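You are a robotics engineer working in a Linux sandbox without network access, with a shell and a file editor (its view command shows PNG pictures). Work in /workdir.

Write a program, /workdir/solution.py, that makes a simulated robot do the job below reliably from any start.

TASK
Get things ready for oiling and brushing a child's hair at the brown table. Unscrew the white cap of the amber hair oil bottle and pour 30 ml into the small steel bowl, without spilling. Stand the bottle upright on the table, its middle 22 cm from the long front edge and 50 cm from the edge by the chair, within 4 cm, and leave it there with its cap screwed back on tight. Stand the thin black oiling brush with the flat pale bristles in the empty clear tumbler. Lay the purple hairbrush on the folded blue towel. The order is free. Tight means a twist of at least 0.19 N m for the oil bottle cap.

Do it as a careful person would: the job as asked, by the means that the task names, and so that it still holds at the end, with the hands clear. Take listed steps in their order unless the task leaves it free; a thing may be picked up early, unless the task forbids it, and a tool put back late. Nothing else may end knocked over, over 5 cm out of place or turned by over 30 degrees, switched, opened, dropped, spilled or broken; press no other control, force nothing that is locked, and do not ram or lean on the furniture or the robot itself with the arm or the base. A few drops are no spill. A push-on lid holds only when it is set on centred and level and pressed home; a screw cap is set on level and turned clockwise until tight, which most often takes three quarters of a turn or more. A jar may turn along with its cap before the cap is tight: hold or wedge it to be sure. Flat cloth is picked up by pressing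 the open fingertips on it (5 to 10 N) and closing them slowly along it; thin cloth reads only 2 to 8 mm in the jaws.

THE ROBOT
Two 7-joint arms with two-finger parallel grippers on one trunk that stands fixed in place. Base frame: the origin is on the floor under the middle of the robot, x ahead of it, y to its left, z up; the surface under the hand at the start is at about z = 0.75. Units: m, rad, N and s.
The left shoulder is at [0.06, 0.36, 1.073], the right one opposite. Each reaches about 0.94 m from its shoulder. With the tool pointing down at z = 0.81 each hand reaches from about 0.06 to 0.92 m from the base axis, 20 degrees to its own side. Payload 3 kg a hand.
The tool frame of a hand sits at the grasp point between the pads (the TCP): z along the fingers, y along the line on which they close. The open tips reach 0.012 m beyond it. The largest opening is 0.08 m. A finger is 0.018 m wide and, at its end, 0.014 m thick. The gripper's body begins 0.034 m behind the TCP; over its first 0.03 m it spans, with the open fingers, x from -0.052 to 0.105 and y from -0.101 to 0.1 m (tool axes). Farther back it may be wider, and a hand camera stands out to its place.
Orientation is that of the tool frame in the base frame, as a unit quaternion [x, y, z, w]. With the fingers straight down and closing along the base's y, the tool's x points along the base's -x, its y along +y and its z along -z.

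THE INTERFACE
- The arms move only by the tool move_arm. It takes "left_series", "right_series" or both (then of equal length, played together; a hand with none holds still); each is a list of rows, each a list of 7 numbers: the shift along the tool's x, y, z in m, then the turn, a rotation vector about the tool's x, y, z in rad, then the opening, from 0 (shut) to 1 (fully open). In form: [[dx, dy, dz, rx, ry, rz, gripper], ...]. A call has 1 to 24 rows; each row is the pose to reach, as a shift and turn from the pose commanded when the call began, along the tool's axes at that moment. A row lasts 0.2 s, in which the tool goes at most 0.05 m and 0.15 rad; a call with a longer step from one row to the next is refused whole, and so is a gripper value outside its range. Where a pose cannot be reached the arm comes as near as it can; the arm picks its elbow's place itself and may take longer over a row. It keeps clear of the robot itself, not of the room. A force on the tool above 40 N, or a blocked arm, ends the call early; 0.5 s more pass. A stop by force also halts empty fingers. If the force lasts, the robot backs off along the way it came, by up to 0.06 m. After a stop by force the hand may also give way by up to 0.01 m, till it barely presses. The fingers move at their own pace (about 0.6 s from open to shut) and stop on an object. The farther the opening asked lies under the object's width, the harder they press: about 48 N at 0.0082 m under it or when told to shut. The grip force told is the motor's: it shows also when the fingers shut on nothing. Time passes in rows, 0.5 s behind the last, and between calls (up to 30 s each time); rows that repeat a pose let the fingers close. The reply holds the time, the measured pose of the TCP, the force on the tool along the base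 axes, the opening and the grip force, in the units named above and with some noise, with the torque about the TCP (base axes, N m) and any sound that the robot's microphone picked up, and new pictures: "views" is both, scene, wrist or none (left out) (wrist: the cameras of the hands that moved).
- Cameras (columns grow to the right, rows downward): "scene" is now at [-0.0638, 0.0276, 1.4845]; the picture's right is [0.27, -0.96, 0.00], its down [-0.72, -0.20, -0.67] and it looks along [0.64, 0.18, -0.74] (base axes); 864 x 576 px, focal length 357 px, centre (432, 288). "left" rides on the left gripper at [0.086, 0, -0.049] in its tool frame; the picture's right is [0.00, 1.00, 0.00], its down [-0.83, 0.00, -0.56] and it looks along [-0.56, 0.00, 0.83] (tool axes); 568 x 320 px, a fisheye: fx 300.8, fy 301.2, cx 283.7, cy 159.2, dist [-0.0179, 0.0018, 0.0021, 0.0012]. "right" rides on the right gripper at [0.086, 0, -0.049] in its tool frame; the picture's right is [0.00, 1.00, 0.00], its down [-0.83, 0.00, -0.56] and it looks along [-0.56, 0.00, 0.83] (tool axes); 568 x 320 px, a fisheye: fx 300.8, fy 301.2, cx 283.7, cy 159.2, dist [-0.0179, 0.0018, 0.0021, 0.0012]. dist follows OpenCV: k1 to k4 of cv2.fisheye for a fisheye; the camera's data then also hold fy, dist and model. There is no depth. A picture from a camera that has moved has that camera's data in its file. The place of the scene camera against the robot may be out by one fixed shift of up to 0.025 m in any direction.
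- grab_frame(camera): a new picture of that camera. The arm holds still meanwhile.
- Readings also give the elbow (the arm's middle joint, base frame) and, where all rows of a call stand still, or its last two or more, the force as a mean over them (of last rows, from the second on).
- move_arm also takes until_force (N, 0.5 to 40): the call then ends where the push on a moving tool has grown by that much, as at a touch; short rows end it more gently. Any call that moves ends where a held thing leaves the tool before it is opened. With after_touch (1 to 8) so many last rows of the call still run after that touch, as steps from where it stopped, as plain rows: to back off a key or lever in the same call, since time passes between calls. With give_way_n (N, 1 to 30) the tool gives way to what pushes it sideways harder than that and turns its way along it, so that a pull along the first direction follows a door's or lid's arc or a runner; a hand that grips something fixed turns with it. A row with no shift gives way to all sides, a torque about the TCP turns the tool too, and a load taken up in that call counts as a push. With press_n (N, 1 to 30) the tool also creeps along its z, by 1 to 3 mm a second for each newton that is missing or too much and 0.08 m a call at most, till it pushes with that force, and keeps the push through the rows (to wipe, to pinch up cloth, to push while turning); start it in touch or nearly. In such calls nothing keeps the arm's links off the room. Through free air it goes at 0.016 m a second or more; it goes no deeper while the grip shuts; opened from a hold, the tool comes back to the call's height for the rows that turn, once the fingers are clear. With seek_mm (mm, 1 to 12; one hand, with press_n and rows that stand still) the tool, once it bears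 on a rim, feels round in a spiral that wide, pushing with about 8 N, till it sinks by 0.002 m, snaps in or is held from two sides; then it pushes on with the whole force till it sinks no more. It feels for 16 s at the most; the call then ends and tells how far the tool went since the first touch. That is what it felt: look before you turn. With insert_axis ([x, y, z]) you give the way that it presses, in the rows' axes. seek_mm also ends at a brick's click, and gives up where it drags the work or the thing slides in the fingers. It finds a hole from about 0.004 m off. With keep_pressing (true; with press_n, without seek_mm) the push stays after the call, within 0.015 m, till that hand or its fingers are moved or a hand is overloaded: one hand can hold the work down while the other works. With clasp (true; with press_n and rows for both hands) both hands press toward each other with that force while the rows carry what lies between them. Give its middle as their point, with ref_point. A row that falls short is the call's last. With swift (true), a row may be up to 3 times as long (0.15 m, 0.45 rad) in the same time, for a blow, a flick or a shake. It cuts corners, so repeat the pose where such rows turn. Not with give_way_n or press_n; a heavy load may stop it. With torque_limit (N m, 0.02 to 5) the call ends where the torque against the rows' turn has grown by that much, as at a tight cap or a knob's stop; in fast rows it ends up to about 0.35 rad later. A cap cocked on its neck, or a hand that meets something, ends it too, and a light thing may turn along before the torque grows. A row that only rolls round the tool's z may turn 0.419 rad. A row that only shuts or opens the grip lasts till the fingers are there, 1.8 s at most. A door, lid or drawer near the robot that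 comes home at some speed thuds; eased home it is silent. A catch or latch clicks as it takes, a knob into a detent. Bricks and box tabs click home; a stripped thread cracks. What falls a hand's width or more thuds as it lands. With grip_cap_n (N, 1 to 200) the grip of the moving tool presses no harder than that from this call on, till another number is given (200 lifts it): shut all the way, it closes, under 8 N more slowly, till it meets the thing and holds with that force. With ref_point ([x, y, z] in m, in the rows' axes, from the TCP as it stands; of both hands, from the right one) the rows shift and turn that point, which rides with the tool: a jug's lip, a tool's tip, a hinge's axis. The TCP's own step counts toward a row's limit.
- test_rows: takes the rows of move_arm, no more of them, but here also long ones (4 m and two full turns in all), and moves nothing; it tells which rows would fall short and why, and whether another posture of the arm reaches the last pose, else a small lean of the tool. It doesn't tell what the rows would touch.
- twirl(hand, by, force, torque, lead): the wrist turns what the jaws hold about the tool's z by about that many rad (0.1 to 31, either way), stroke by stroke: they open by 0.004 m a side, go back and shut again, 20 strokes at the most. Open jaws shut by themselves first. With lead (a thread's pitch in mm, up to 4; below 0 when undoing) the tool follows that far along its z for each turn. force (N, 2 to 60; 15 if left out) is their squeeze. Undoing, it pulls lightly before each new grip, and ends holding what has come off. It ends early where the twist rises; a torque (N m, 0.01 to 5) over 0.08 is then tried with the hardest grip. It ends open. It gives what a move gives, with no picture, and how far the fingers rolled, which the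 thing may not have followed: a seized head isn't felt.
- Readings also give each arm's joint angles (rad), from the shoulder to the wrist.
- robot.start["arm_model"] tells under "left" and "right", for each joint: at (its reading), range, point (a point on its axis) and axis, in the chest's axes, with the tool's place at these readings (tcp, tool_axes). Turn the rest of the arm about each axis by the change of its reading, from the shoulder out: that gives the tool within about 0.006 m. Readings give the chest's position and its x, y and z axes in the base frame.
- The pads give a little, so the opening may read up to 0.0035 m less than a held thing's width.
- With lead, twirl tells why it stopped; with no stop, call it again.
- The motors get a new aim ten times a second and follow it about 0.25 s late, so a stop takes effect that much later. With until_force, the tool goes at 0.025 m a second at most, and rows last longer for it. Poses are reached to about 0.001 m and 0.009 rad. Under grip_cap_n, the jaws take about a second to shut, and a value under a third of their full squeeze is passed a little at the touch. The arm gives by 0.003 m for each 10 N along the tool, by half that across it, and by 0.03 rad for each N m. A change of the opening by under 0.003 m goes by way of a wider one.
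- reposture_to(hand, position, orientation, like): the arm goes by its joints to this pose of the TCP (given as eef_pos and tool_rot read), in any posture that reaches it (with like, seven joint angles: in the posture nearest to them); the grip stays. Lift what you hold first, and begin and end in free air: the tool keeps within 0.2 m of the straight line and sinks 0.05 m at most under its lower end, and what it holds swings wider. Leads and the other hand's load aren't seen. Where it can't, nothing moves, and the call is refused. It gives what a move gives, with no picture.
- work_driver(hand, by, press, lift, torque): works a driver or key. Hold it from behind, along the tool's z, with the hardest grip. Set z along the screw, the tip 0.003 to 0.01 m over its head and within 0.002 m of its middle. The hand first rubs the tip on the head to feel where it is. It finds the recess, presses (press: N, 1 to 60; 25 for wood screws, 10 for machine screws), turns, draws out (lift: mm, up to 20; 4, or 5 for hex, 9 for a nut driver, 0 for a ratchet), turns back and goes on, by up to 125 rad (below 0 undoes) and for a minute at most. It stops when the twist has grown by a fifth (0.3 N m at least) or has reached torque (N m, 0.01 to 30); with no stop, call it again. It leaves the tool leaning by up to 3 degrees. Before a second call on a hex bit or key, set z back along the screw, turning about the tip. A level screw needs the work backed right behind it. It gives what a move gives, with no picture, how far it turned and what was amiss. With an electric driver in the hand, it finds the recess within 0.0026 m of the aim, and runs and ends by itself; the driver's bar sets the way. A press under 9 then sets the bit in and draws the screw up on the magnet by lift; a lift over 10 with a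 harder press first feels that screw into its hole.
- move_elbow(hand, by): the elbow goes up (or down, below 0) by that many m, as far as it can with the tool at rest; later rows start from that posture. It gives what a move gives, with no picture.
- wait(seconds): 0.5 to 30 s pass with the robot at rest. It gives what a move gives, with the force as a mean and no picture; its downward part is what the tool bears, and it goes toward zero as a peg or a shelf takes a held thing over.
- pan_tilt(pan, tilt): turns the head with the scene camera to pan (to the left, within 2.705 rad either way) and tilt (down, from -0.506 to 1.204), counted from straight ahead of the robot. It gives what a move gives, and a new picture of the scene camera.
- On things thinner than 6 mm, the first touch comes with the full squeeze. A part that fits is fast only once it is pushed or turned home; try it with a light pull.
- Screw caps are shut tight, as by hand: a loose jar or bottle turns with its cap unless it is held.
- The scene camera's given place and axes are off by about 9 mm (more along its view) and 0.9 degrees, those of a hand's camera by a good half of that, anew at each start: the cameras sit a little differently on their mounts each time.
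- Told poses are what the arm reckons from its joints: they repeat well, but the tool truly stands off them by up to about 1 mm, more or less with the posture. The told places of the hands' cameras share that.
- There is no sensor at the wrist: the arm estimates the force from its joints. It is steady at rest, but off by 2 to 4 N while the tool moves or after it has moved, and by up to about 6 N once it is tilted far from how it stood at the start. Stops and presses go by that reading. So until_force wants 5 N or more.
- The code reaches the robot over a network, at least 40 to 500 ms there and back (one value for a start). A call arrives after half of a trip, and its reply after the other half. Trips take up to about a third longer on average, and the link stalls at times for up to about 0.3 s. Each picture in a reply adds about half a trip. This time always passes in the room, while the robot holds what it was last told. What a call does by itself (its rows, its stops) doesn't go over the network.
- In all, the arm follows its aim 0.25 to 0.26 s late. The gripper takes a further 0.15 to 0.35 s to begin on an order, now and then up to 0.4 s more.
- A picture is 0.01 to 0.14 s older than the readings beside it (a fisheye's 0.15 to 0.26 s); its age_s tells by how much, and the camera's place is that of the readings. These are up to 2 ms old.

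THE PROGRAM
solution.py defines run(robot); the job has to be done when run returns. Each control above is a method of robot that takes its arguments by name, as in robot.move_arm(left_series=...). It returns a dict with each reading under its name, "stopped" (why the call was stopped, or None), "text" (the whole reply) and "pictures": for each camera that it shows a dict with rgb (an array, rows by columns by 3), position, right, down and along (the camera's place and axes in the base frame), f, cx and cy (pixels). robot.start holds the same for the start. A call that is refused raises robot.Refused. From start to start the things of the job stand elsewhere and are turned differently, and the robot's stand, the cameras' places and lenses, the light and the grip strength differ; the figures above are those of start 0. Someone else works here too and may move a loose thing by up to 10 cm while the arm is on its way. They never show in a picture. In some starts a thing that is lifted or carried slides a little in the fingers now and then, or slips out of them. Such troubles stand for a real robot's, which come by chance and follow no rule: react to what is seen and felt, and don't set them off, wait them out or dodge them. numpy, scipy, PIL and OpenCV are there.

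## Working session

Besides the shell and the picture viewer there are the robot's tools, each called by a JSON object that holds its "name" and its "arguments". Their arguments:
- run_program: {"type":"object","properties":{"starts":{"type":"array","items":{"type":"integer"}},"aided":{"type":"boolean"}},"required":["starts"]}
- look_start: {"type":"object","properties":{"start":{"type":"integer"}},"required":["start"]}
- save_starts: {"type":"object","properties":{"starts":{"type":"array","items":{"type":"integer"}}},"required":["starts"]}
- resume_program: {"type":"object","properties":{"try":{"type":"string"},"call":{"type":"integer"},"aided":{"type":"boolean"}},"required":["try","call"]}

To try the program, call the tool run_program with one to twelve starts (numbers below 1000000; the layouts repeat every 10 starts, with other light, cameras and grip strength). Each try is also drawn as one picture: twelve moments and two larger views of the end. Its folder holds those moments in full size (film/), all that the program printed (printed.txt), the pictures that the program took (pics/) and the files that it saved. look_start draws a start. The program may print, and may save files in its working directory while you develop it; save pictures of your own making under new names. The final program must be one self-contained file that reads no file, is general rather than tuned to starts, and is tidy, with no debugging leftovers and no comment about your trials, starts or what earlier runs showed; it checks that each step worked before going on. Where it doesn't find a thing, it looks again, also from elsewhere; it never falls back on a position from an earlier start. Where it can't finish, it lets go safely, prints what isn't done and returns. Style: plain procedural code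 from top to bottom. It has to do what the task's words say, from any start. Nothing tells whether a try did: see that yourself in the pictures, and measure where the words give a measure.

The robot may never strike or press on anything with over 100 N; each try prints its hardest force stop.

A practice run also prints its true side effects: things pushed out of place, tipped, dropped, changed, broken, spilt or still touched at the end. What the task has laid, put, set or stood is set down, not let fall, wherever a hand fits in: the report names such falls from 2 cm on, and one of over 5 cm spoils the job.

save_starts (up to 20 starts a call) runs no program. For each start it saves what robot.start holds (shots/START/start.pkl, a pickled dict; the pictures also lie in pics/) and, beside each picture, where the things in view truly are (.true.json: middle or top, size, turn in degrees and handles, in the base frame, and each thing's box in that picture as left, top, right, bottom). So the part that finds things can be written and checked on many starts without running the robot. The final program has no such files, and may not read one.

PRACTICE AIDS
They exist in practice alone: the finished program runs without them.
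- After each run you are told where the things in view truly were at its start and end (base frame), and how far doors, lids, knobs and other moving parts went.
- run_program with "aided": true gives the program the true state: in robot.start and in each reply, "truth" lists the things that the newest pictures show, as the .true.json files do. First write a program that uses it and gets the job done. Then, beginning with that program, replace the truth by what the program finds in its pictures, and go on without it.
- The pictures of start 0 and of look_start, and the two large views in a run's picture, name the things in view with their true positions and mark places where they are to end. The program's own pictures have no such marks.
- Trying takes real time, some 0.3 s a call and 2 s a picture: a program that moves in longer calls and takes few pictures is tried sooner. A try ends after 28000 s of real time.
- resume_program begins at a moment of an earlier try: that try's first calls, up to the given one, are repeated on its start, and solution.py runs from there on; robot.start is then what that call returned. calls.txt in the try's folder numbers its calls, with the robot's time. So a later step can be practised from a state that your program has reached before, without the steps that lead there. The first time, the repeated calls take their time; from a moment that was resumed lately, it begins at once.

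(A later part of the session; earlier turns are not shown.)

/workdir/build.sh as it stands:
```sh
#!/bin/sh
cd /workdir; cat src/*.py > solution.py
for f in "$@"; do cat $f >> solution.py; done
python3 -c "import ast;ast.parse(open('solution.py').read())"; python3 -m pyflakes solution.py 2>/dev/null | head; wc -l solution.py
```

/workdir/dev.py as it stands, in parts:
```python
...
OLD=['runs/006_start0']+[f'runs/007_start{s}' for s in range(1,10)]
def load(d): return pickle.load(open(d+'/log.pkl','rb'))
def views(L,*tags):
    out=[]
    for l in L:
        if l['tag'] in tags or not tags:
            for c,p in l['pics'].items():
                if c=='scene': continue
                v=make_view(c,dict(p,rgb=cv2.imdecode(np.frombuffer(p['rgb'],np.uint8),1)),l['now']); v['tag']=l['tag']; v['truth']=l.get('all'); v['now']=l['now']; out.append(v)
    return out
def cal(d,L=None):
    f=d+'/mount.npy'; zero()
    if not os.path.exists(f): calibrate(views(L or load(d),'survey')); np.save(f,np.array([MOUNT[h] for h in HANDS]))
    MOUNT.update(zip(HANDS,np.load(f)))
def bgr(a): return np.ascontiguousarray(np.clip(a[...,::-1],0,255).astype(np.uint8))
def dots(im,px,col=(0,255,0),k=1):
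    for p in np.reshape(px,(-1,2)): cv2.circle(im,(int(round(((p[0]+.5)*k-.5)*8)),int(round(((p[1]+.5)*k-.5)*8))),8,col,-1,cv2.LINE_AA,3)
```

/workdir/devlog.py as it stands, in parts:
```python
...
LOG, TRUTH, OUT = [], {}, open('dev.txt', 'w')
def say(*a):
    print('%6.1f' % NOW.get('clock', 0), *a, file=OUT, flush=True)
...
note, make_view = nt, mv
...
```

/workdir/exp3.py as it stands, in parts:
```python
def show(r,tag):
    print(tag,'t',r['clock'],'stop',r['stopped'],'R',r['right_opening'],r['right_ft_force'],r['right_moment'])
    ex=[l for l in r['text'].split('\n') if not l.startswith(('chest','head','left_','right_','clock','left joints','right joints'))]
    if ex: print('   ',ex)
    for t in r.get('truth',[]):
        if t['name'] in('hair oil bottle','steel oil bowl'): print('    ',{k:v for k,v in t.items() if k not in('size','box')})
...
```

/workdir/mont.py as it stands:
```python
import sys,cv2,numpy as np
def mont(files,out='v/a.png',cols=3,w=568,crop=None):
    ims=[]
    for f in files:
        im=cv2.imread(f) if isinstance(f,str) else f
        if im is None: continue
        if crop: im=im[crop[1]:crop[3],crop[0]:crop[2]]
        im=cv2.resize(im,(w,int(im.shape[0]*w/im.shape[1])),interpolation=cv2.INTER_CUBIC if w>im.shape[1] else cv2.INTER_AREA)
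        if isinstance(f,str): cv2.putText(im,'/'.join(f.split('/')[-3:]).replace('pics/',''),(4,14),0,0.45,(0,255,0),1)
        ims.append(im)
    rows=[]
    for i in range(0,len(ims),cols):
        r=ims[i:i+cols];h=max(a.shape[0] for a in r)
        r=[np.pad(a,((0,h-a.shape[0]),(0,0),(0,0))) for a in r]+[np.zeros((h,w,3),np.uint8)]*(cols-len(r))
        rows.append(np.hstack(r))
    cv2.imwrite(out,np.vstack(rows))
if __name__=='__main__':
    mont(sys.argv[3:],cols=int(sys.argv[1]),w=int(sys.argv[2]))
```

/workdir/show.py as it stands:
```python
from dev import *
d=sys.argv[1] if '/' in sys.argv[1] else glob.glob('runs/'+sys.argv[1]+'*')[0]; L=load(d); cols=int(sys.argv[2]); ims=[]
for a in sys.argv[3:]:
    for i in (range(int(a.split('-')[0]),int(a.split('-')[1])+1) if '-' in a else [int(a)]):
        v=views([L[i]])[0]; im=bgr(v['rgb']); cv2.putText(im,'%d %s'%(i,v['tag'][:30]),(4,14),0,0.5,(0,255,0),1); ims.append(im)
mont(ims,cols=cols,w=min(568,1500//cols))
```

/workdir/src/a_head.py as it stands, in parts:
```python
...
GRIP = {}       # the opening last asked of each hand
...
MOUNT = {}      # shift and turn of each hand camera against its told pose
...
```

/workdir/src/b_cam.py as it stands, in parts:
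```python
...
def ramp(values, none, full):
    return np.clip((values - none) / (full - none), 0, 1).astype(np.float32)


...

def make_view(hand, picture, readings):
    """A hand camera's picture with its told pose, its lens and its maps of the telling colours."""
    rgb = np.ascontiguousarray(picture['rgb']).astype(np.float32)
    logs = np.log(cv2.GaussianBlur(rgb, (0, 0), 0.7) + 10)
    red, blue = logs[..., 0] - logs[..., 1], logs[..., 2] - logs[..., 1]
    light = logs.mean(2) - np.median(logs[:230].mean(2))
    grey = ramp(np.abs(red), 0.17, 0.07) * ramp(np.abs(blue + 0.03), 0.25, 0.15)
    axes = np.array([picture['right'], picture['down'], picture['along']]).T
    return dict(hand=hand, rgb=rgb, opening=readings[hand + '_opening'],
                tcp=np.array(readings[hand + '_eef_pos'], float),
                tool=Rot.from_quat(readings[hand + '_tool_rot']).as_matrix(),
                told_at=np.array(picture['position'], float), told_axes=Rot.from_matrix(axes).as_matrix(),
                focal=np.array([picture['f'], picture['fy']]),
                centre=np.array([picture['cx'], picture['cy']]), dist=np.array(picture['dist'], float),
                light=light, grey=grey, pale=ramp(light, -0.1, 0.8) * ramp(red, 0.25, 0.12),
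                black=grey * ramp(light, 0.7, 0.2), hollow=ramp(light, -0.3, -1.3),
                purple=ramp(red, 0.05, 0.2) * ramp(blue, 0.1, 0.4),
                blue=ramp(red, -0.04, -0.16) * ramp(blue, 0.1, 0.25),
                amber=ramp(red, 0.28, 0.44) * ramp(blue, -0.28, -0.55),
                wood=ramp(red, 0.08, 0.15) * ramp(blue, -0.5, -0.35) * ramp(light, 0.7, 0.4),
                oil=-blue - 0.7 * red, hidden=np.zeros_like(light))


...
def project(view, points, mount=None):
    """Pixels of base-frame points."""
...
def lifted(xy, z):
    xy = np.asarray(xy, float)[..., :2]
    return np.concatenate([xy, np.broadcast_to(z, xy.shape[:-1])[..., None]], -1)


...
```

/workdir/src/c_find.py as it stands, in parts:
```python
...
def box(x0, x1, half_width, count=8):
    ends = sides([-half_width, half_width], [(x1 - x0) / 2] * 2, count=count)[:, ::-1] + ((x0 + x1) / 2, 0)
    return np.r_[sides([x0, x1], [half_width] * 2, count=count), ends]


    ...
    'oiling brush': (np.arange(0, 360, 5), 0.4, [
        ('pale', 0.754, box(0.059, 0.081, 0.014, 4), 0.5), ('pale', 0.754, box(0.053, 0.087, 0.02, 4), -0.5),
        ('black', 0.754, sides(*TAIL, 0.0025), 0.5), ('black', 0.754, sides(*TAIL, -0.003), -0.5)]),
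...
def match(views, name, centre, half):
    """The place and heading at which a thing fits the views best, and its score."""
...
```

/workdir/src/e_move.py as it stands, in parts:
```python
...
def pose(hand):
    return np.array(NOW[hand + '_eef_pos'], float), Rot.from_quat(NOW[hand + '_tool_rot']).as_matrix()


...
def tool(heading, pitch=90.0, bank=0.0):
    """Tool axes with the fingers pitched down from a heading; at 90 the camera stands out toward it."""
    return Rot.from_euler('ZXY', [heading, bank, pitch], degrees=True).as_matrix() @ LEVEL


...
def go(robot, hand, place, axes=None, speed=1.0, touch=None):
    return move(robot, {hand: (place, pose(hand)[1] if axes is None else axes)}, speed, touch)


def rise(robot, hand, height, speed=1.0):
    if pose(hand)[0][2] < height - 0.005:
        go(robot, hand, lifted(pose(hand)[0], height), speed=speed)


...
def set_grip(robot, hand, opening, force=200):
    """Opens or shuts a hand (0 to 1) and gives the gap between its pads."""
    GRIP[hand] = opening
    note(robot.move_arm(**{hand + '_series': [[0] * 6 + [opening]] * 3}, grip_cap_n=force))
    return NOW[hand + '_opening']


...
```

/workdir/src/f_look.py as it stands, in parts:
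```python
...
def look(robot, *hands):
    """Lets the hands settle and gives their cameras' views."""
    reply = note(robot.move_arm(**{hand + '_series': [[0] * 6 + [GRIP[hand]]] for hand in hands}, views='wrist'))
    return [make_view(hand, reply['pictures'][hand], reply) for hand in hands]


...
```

{"name": "resume_program", "arguments": {"try": "runs/009_start0", "call": 187, "aided": true}}

```text
start 0: the program ran to its end; ended at 444 s after 5 calls; force stops 0; side effects: oil tipped; oil is still touched; picture: runs/010_start0/film.png
truly, at the start (base frame, m): hair oil bottle middle [0.518, 0.017, 0.811], turned -152.0 degrees; steel oil bowl middle [0.397, -0.187, 0.769], turned -57.0 degrees; table front strip top [0.478, 0.14, 0.75], turned -90.0 degrees; oiling brush middle [0.539, -0.136, 0.754], turned 122.0 degrees; tumbler middle [0.677, 0.048, 0.796], turned -132.0 degrees; hairbrush middle [0.431, 0.0, 0.77], turned -90.0 degrees; folded hand towel middle [0.453, 0.392, 0.777], turned 86.0 degrees; oil bottle cap middle [0.518, 0.017, 0.869], turned -152.0 degrees; charging plug middle [0.674, 0.245, 0.753], turned 141.0 degrees; hair piece middle [0.66, -0.325, 0.753], its own corners [[0.641, -0.185, 0.753], [0.621, -0.425, 0.753], [0.693, -0.465, 0.753], [0.679, -0.185, 0.753]], 100% lying open; folded notice middle [0.674, 0.443, 0.765], its own corners [[0.59, 0.408, 0.75], [0.61, 0.392, 0.807], [0.711, 0.516, 0.807], [0.691, 0.532, 0.75]], 53% lying open; hair band middle [0.725, -0.203, 0.752]; phone middle [0.746, 0.352, 0.754], turned 141.0 degrees
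truly, at the end (base frame, m): hair oil bottle middle [0.428, -0.306, 0.933], turned -153.0 degrees; steel oil bowl middle [0.397, -0.187, 0.769], turned -57.0 degrees; table front strip top [0.478, 0.14, 0.75], turned -90.0 degrees; oiling brush middle [0.539, -0.136, 0.754], turned 122.0 degrees; tumbler middle [0.677, 0.048, 0.796], turned -132.0 degrees; hairbrush middle [0.458, 0.396, 0.825], turned -95.0 degrees; folded hand towel middle [0.453, 0.392, 0.777], turned 86.0 degrees; hair piece middle [0.66, -0.325, 0.753], its own corners [[0.641, -0.185, 0.753], [0.621, -0.425, 0.753], [0.693, -0.465, 0.753], [0.679, -0.185, 0.753]], 100% lying open; oil bottle cap middle [0.423, 0.075, 0.761], turned 5.0 degrees; hair band crimp middle [0.725, -0.219, 0.753], turned -90.0 degrees; hair band middle [0.725, -0.203, 0.752]; section clip jaw middle [0.82, -0.34, 0.758], turned to -0.0 degrees (shut 0.0, open 26.0); dressing comb middle [0.72, -0.078, 0.752], turned -20.0 degrees; section clip middle [0.82, -0.335, 0.751], turned -86.0 degrees; pin box lid middle [0.828, -0.208, 0.774], turned to -0.0 degrees (shut 0.0, open 115.0); pin box middle [0.828, -0.207, 0.76], turned -34.0 degrees
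truly, parts that move: pin box lid turns from 0 (shut) to 115 (open) degrees: -0 at the start, -0 to -0 on the way, -0 at the end; section clip jaw turns from 0 (shut) to 26 (open) degrees: -0 at the start, -0 to -0 on the way, -0 at the end; orange hair clip jaw turns from 0 (shut) to 26 (open) degrees: -0 at the start, -0 to -0 on the way, -0 at the end; card wallet flap turns from 0 (shut) to 170 (open) degrees: -0 at the start, -0 to -0 on the way, -0 at the end; trinket box lid turns from 0 (shut) to 105 (open) degrees: -0 at the start, -0 to -0 on the way, -0 at the end
['stopped', 'text', 'clock', 'left_eef_pos', 'left_tool_rot']
stopped in row 10 (left hand): the held thing left the tool; the commanded pose is now the measured one
0 441.9 [0.3836 0.0077 1.0475] [ 0.0394  0.0673 -0.2865] [0.423, 0.075, 0.761] 0 0.0
1 441.9 [0.3836 0.0077 1.0475] [ 0.0394  0.0673 -0.2865] [0.423, 0.075, 0.761] 0 0.0
2 441.9 [0.3836 0.0077 1.0475] [ 0.0394  0.0673 -0.2865] [0.423, 0.075, 0.761] 0 0.0
l 443.9 [0.3843 0.009  1.0476] [ 0.0387  0.066  -0.2866] [0.423, 0.075, 0.761] 0 0.0
```

```bash
cd /workdir
cat > x2.py <<'E'
def experiment(robot):
    MOUNT.update(left=np.array([-0.0056,0.0003,-0.0017,-0.0036,-0.0038,0.002]), right=np.zeros(6)); GRIP.update(left=0.7,right=0)
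    note(robot.wait(seconds=0.5))
    def cap():
        note(robot.grab_frame(camera='scene')); return np.array(TRUTH['oil bottle cap']['centre'])
    def shots(h):
        c=cap()
        for z,hh in ((0.93,h),(0.85,h),(0.815,h+90),(0.815,h)):
            go(robot,'left',lifted(c,z),tool(hh)); look(robot,'left')
        say(TRUTH['oil bottle cap'])
    def turn(h,p0,p1,to=None):
        c=np.array(TRUTH['oil bottle cap']['centre'])
        set_grip(robot,'left',0.6)
        go(robot,'left',lifted(c,0.86),tool(h,p0)); go(robot,'left',lifted(c,0.79))
        t=go(robot,'left',lifted(c,0.764),touch=6); say('down',t,pose('left')[0])
        set_grip(robot,'left',0); c=c if to is None else np.array(to)
        rise(robot,'left',0.80,0.4); go(robot,'left',lifted(c,0.80),tool(h,p1),0.5)
        t=go(robot,'left',lifted(c,0.76),touch=6); say('set',t,pose('left')[0])
        set_grip(robot,'left',0.6); rise(robot,'left',0.86,0.5)
    shots(60)
    turn(-10,50,110,(0.50,0.10)); shots(60)
    turn(-10,50,110); shots(60)
    turn(-10,50,110); shots(60)
    turn(-10,50,110); shots(60)
    go(robot,'left',np.array([0.5,0.05,1.0]),tool(0,90)); note(robot.pan_tilt(pan=0.0,tilt=0.7))
E
./build.sh devlog.py x2.py
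```

```text
1323 solution.py
```

{"name": "resume_program", "arguments": {"try": "runs/009_start0", "call": 188, "aided": true}}

```text
start 0: the program ran to its end; ended at 609 s after 88 calls; force stops 0; side effects: oil tipped; oil/cap on the floor; oil is still touched; picture: runs/011_start0/film.png
truly, at the start (base frame, m): hair oil bottle middle [0.518, 0.017, 0.811], turned -152.0 degrees; steel oil bowl middle [0.397, -0.187, 0.769], turned -57.0 degrees; table front strip top [0.478, 0.14, 0.75], turned -90.0 degrees; oiling brush middle [0.539, -0.136, 0.754], turned 122.0 degrees; tumbler middle [0.677, 0.048, 0.796], turned -132.0 degrees; hairbrush middle [0.431, 0.0, 0.77], turned -90.0 degrees; folded hand towel middle [0.453, 0.392, 0.777], turned 86.0 degrees; oil bottle cap middle [0.518, 0.017, 0.869], turned -152.0 degrees; charging plug middle [0.674, 0.245, 0.753], turned 141.0 degrees; hair piece middle [0.66, -0.325, 0.753], its own corners [[0.641, -0.185, 0.753], [0.621, -0.425, 0.753], [0.693, -0.465, 0.753], [0.679, -0.185, 0.753]], 100% lying open; folded notice middle [0.674, 0.443, 0.765], its own corners [[0.59, 0.408, 0.75], [0.61, 0.392, 0.807], [0.711, 0.516, 0.807], [0.691, 0.532, 0.75]], 53% lying open; hair band middle [0.725, -0.203, 0.752]; phone middle [0.746, 0.352, 0.754], turned 141.0 degrees
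truly, at the end (base frame, m): hair oil bottle middle [0.428, -0.306, 0.932], turned -154.0 degrees; steel oil bowl middle [0.397, -0.187, 0.769], turned -57.0 degrees; table front strip top [0.478, 0.14, 0.75], turned -90.0 degrees; oiling brush middle [0.539, -0.136, 0.754], turned 122.0 degrees; tumbler middle [0.677, 0.048, 0.796], turned -132.0 degrees; hairbrush middle [0.458, 0.396, 0.825], turned -95.0 degrees; folded hand towel middle [0.453, 0.392, 0.777], turned 86.0 degrees; hair piece middle [0.66, -0.325, 0.753], its own corners [[0.641, -0.185, 0.753], [0.621, -0.425, 0.753], [0.693, -0.465, 0.753], [0.679, -0.185, 0.753]], 100% lying open; hair band crimp middle [0.725, -0.219, 0.753], turned -90.0 degrees; hair band middle [0.725, -0.203, 0.752]; charging plug middle [0.674, 0.245, 0.753], turned 141.0 degrees; dressing comb middle [0.72, -0.078, 0.752], turned -20.0 degrees; orange hair clip jaw middle [0.789, -0.037, 0.758], turned to -0.0 degrees (shut 0.0, open 26.0); orange hair clip middle [0.788, -0.035, 0.751], turned -61.0 degrees; section clip jaw middle [0.82, -0.34, 0.758], turned to -0.0 degrees (shut 0.0, open 26.0); section clip middle [0.82, -0.335, 0.751], turned -86.0 degrees
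truly, parts that move: section clip jaw turns from 0 (shut) to 26 (open) degrees: -0 at the start, -0 to -0 on the way, -0 at the end; pin box lid turns from 0 (shut) to 115 (open) degrees: -0 at the start, -0 to -0 on the way, -0 at the end; orange hair clip jaw turns from 0 (shut) to 26 (open) degrees: -0 at the start, -0 to -0 on the way, -0 at the end
```

```bash
cd /workdir; grep -v "set_grip" runs/011_start0/dev.txt | cut -c1-220; python3 show.py 011_start0 4 0-11; ls runs/011_start0/pics | tail -3
```

```text
 457.2 {'name': 'oil bottle cap', 'centre': [0.332, -0.084, 1.017], 'size': [0.025, 0.024, 0.022], 'yaw': 9.0, 'tilt': 0, 'foot_top_z': [1.006, 1.027]}
 465.8 down False [ 0.3325 -0.0838  0.7638]
 475.9 STOP turn<experiment stopped in row 1 (left hand): the force on the tool changed by as much [] [0.5002, 0.0994, 0.7648] [0.432, -0.3236, 0.9083]
 475.9 set True [0.5002 0.0994 0.7648]
 495.0 {'name': 'oil bottle cap', 'centre': [0.332, -0.084, 1.017], 'size': [0.025, 0.024, 0.022], 'yaw': 9.0, 'tilt': 0, 'foot_top_z': [1.006, 1.027]}
 503.1 down False [ 0.3321 -0.0838  0.7637]
 512.6 set False [ 0.3321 -0.0844  0.76  ]
 531.4 {'name': 'oil bottle cap', 'centre': [0.332, -0.084, 1.017], 'size': [0.025, 0.024, 0.022], 'yaw': 9.0, 'tilt': 0, 'foot_top_z': [1.006, 1.027]}
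 539.4 down False [ 0.3325 -0.084   0.7638]
 549.1 set False [ 0.3324 -0.0841  0.76  ]
 568.0 {'name': 'oil bottle cap', 'centre': [0.332, -0.084, 1.017], 'size': [0.025, 0.024, 0.022], 'yaw': 9.0, 'tilt': 0, 'foot_top_z': [1.006, 1.027]}
 575.9 down False [ 0.3327 -0.0834  0.7635]
 586.1 set False [ 0.3324 -0.0844  0.7601]
 604.8 {'name': 'oil bottle cap', 'centre': [0.332, -0.084, 1.017], 'size': [0.025, 0.024, 0.022], 'yaw': 9.0, 'tilt': 0, 'foot_top_z': [1.006, 1.027]}
 608.6 END set()
315_left.png
317_scene.json
317_scene.png
```

View /workdir/v/a.png

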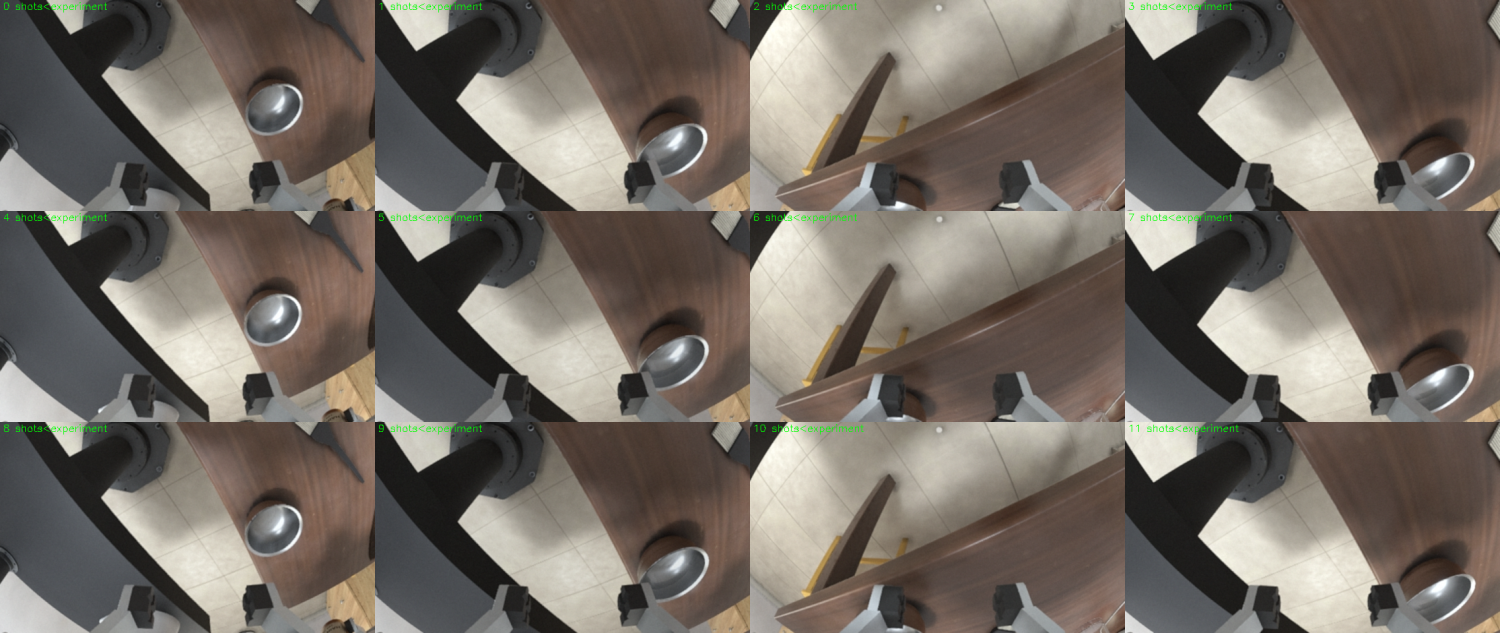

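```bash
cd /workdir; cat > t23.py <<'E'
from dev import *
ims=[]
V=views(load('runs/009_start0')[17:19])
for k in (2,3,5,8): V+=views(load(OLD[k]),'ob_above')[:1]
for v in V:
    logs=np.log(cv2.GaussianBlur(v['rgb'],(0,0),0.7)+10); red=logs[...,0]-logs[...,1]
    g=lambda a:bgr(np.dstack([a*255]*3))[:,150:420]
    ims+=[bgr(v['rgb'])[:,150:420],g(v['black']),g(v['pale']),g(red*3+0.2),g(v['light']*.5+.5),g(v['grey'])]
mont(ims,cols=12,w=160)
E
python3 t23.py
```

```text
(no output)
```

View /workdir/v/a.png

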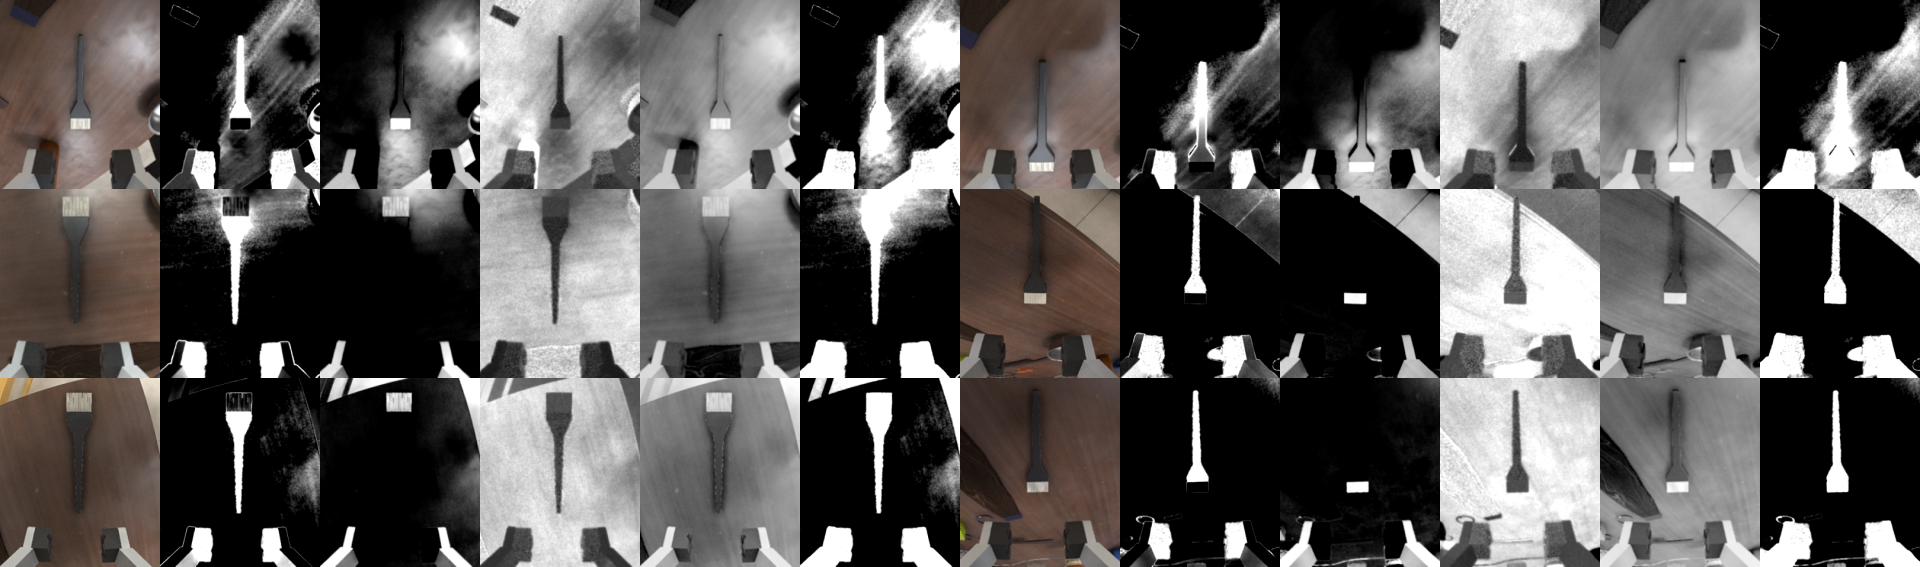

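```bash
cd /workdir; python3 - <<'E'
s=open('src/b_cam.py').read()
s=s.replace('''def make_view(''','''def above_surroundings(values, spread):
    """How far values lie above the median round them; this takes out glare and shadow."""
    coded = np.clip(values * 127 / spread + 128, 0, 255).astype(np.uint8)
    return values - (cv2.medianBlur(coded, 121) - 127.5) * spread / 127


def make_view(''')
s=s.replace('''    axes = np.array([picture['right']''','''    lighter, redder = above_surroundings(light, 2.0), above_surroundings(red, 0.5)
    axes = np.array([picture['right']''')
s=s.replace('''black=grey * ramp(light, 0.7, 0.2), hollow''','''black=grey * ramp(redder, -0.02, -0.09) * ramp(lighter, 0.45, 0.2),
                bristly=ramp(lighter, 0.15, 0.6) * ramp(red, 0.25, 0.12), hollow''')
open('src/b_cam.py','w').write(s)
s=open('src/c_find.py').read()
s=s.replace("('pale', 0.754, box(0.059, 0.081, 0.014, 4), 0.5), ('pale', 0.754,","('bristly', 0.754, box(0.059, 0.081, 0.014, 4), 0.5), ('bristly', 0.754,")
open('src/c_find.py','w').write(s)
E
cat > t24.py <<'E'
from dev import *
def rep(V,c,half):
    t=V[-1]['truth']['oiling brush']; p,s=match(V,'oiling brush',c if c is not None else t['centre'],half)
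    return '%.2f (%3.0f %3.0f %4.0f)'%(s,*(p[:2]-t['centre'][:2])*1000,(p[2]-t['yaw']+180)%360-180)
d='runs/009_start0'; L=load(d); MOUNT.update({'left': np.array([-0.0056,  0.0003, -0.0017, -0.0036, -0.0038,  0.002 ]), 'right': np.array([-0.0008, -0.0002,  0.0023, -0.0079, -0.0071,  0.0025])})
print(rep(views(L[17:18]),None,.14),rep(views(L[18:19]),None,.14))
for d in OLD:
    L=load(d); cal(d,L); V=views(L,'survey')
    t=time.time(); print(d[-1],rep(V,(0.58,0),(0.4,0.72)),*[rep([v],None,0.14) for v in views(L,'ob_above')], 'false %.2f'%match(V,'oiling brush',(0.58,0.36),(0.4,0.36))[1])
E
python3 t24.py
```

```text
0.87 ( -1   1    0) 0.58 ( -2   3    1)
0 0.78 ( -1   2    0) 0.93 (  1   1    0) false 0.28
1 0.65 ( -0   1    0) 0.90 (  0   2    0) false 0.30
2 0.74 (  1   0   -0) 0.76 (  0   0    0) false 0.29
3 0.74 (  1   0    0) 0.94 (  1   0   -1) false 0.28
4 0.64 ( -1   2    1) 0.95 (  1   3    1) false 0.31
5 0.84 ( -1   0    0) 0.96 ( -1   0    0) false 0.27
6 0.63 (  4  -1    1) 0.89 ( -1   0   -0) false 0.29
7 0.82 ( -0   1    0) 0.93 (  1   2    0) false 0.31
8 0.86 ( -2   1   -0) 0.98 (  1   3    0) false 0.28
9 0.55 ( -1  -1    1) 0.88 (  0   0    0) false 0.29
```

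```bash
cd /workdir; cat > t25.py <<'E'
from dev import *
import json
im=cv2.imread('runs/011_start0/pics/317_scene.png'); 
a=im[60:360,250:650]
L=load(OLD[5]); l=[l for l in L if l['tag']=='ob_down' or l['tag']=='ob_done_s']
b=cv2.imdecode(np.frombuffer(l[-1]['pics']['scene']['rgb'],np.uint8),1)[60:360,300:700]
L=load('runs/009_start0'); v=views(L[69:70])[0]; MOUNT['left']=np.array([-0.0056,  0.0003, -0.0017, -0.0036, -0.0038,  0.002 ])
p=np.array(v['now']['right_eef_pos']); R=Rot.from_quat(v['now']['right_tool_rot']).as_matrix(); c=bgr(v['rgb'])
for x,y,col in ((0.032,0.1,(0,255,0)),(0.105,0.025,(0,0,255))):
    P=np.array([[x,t,z] for t in np.linspace(-y,y,20) for z in (-0.034,-0.09)]); dots(c,project(v,p+P@R.T),col)
mont([a,b,c],cols=3,w=600)
E
python3 t25.py
```

```text
(no output)
```

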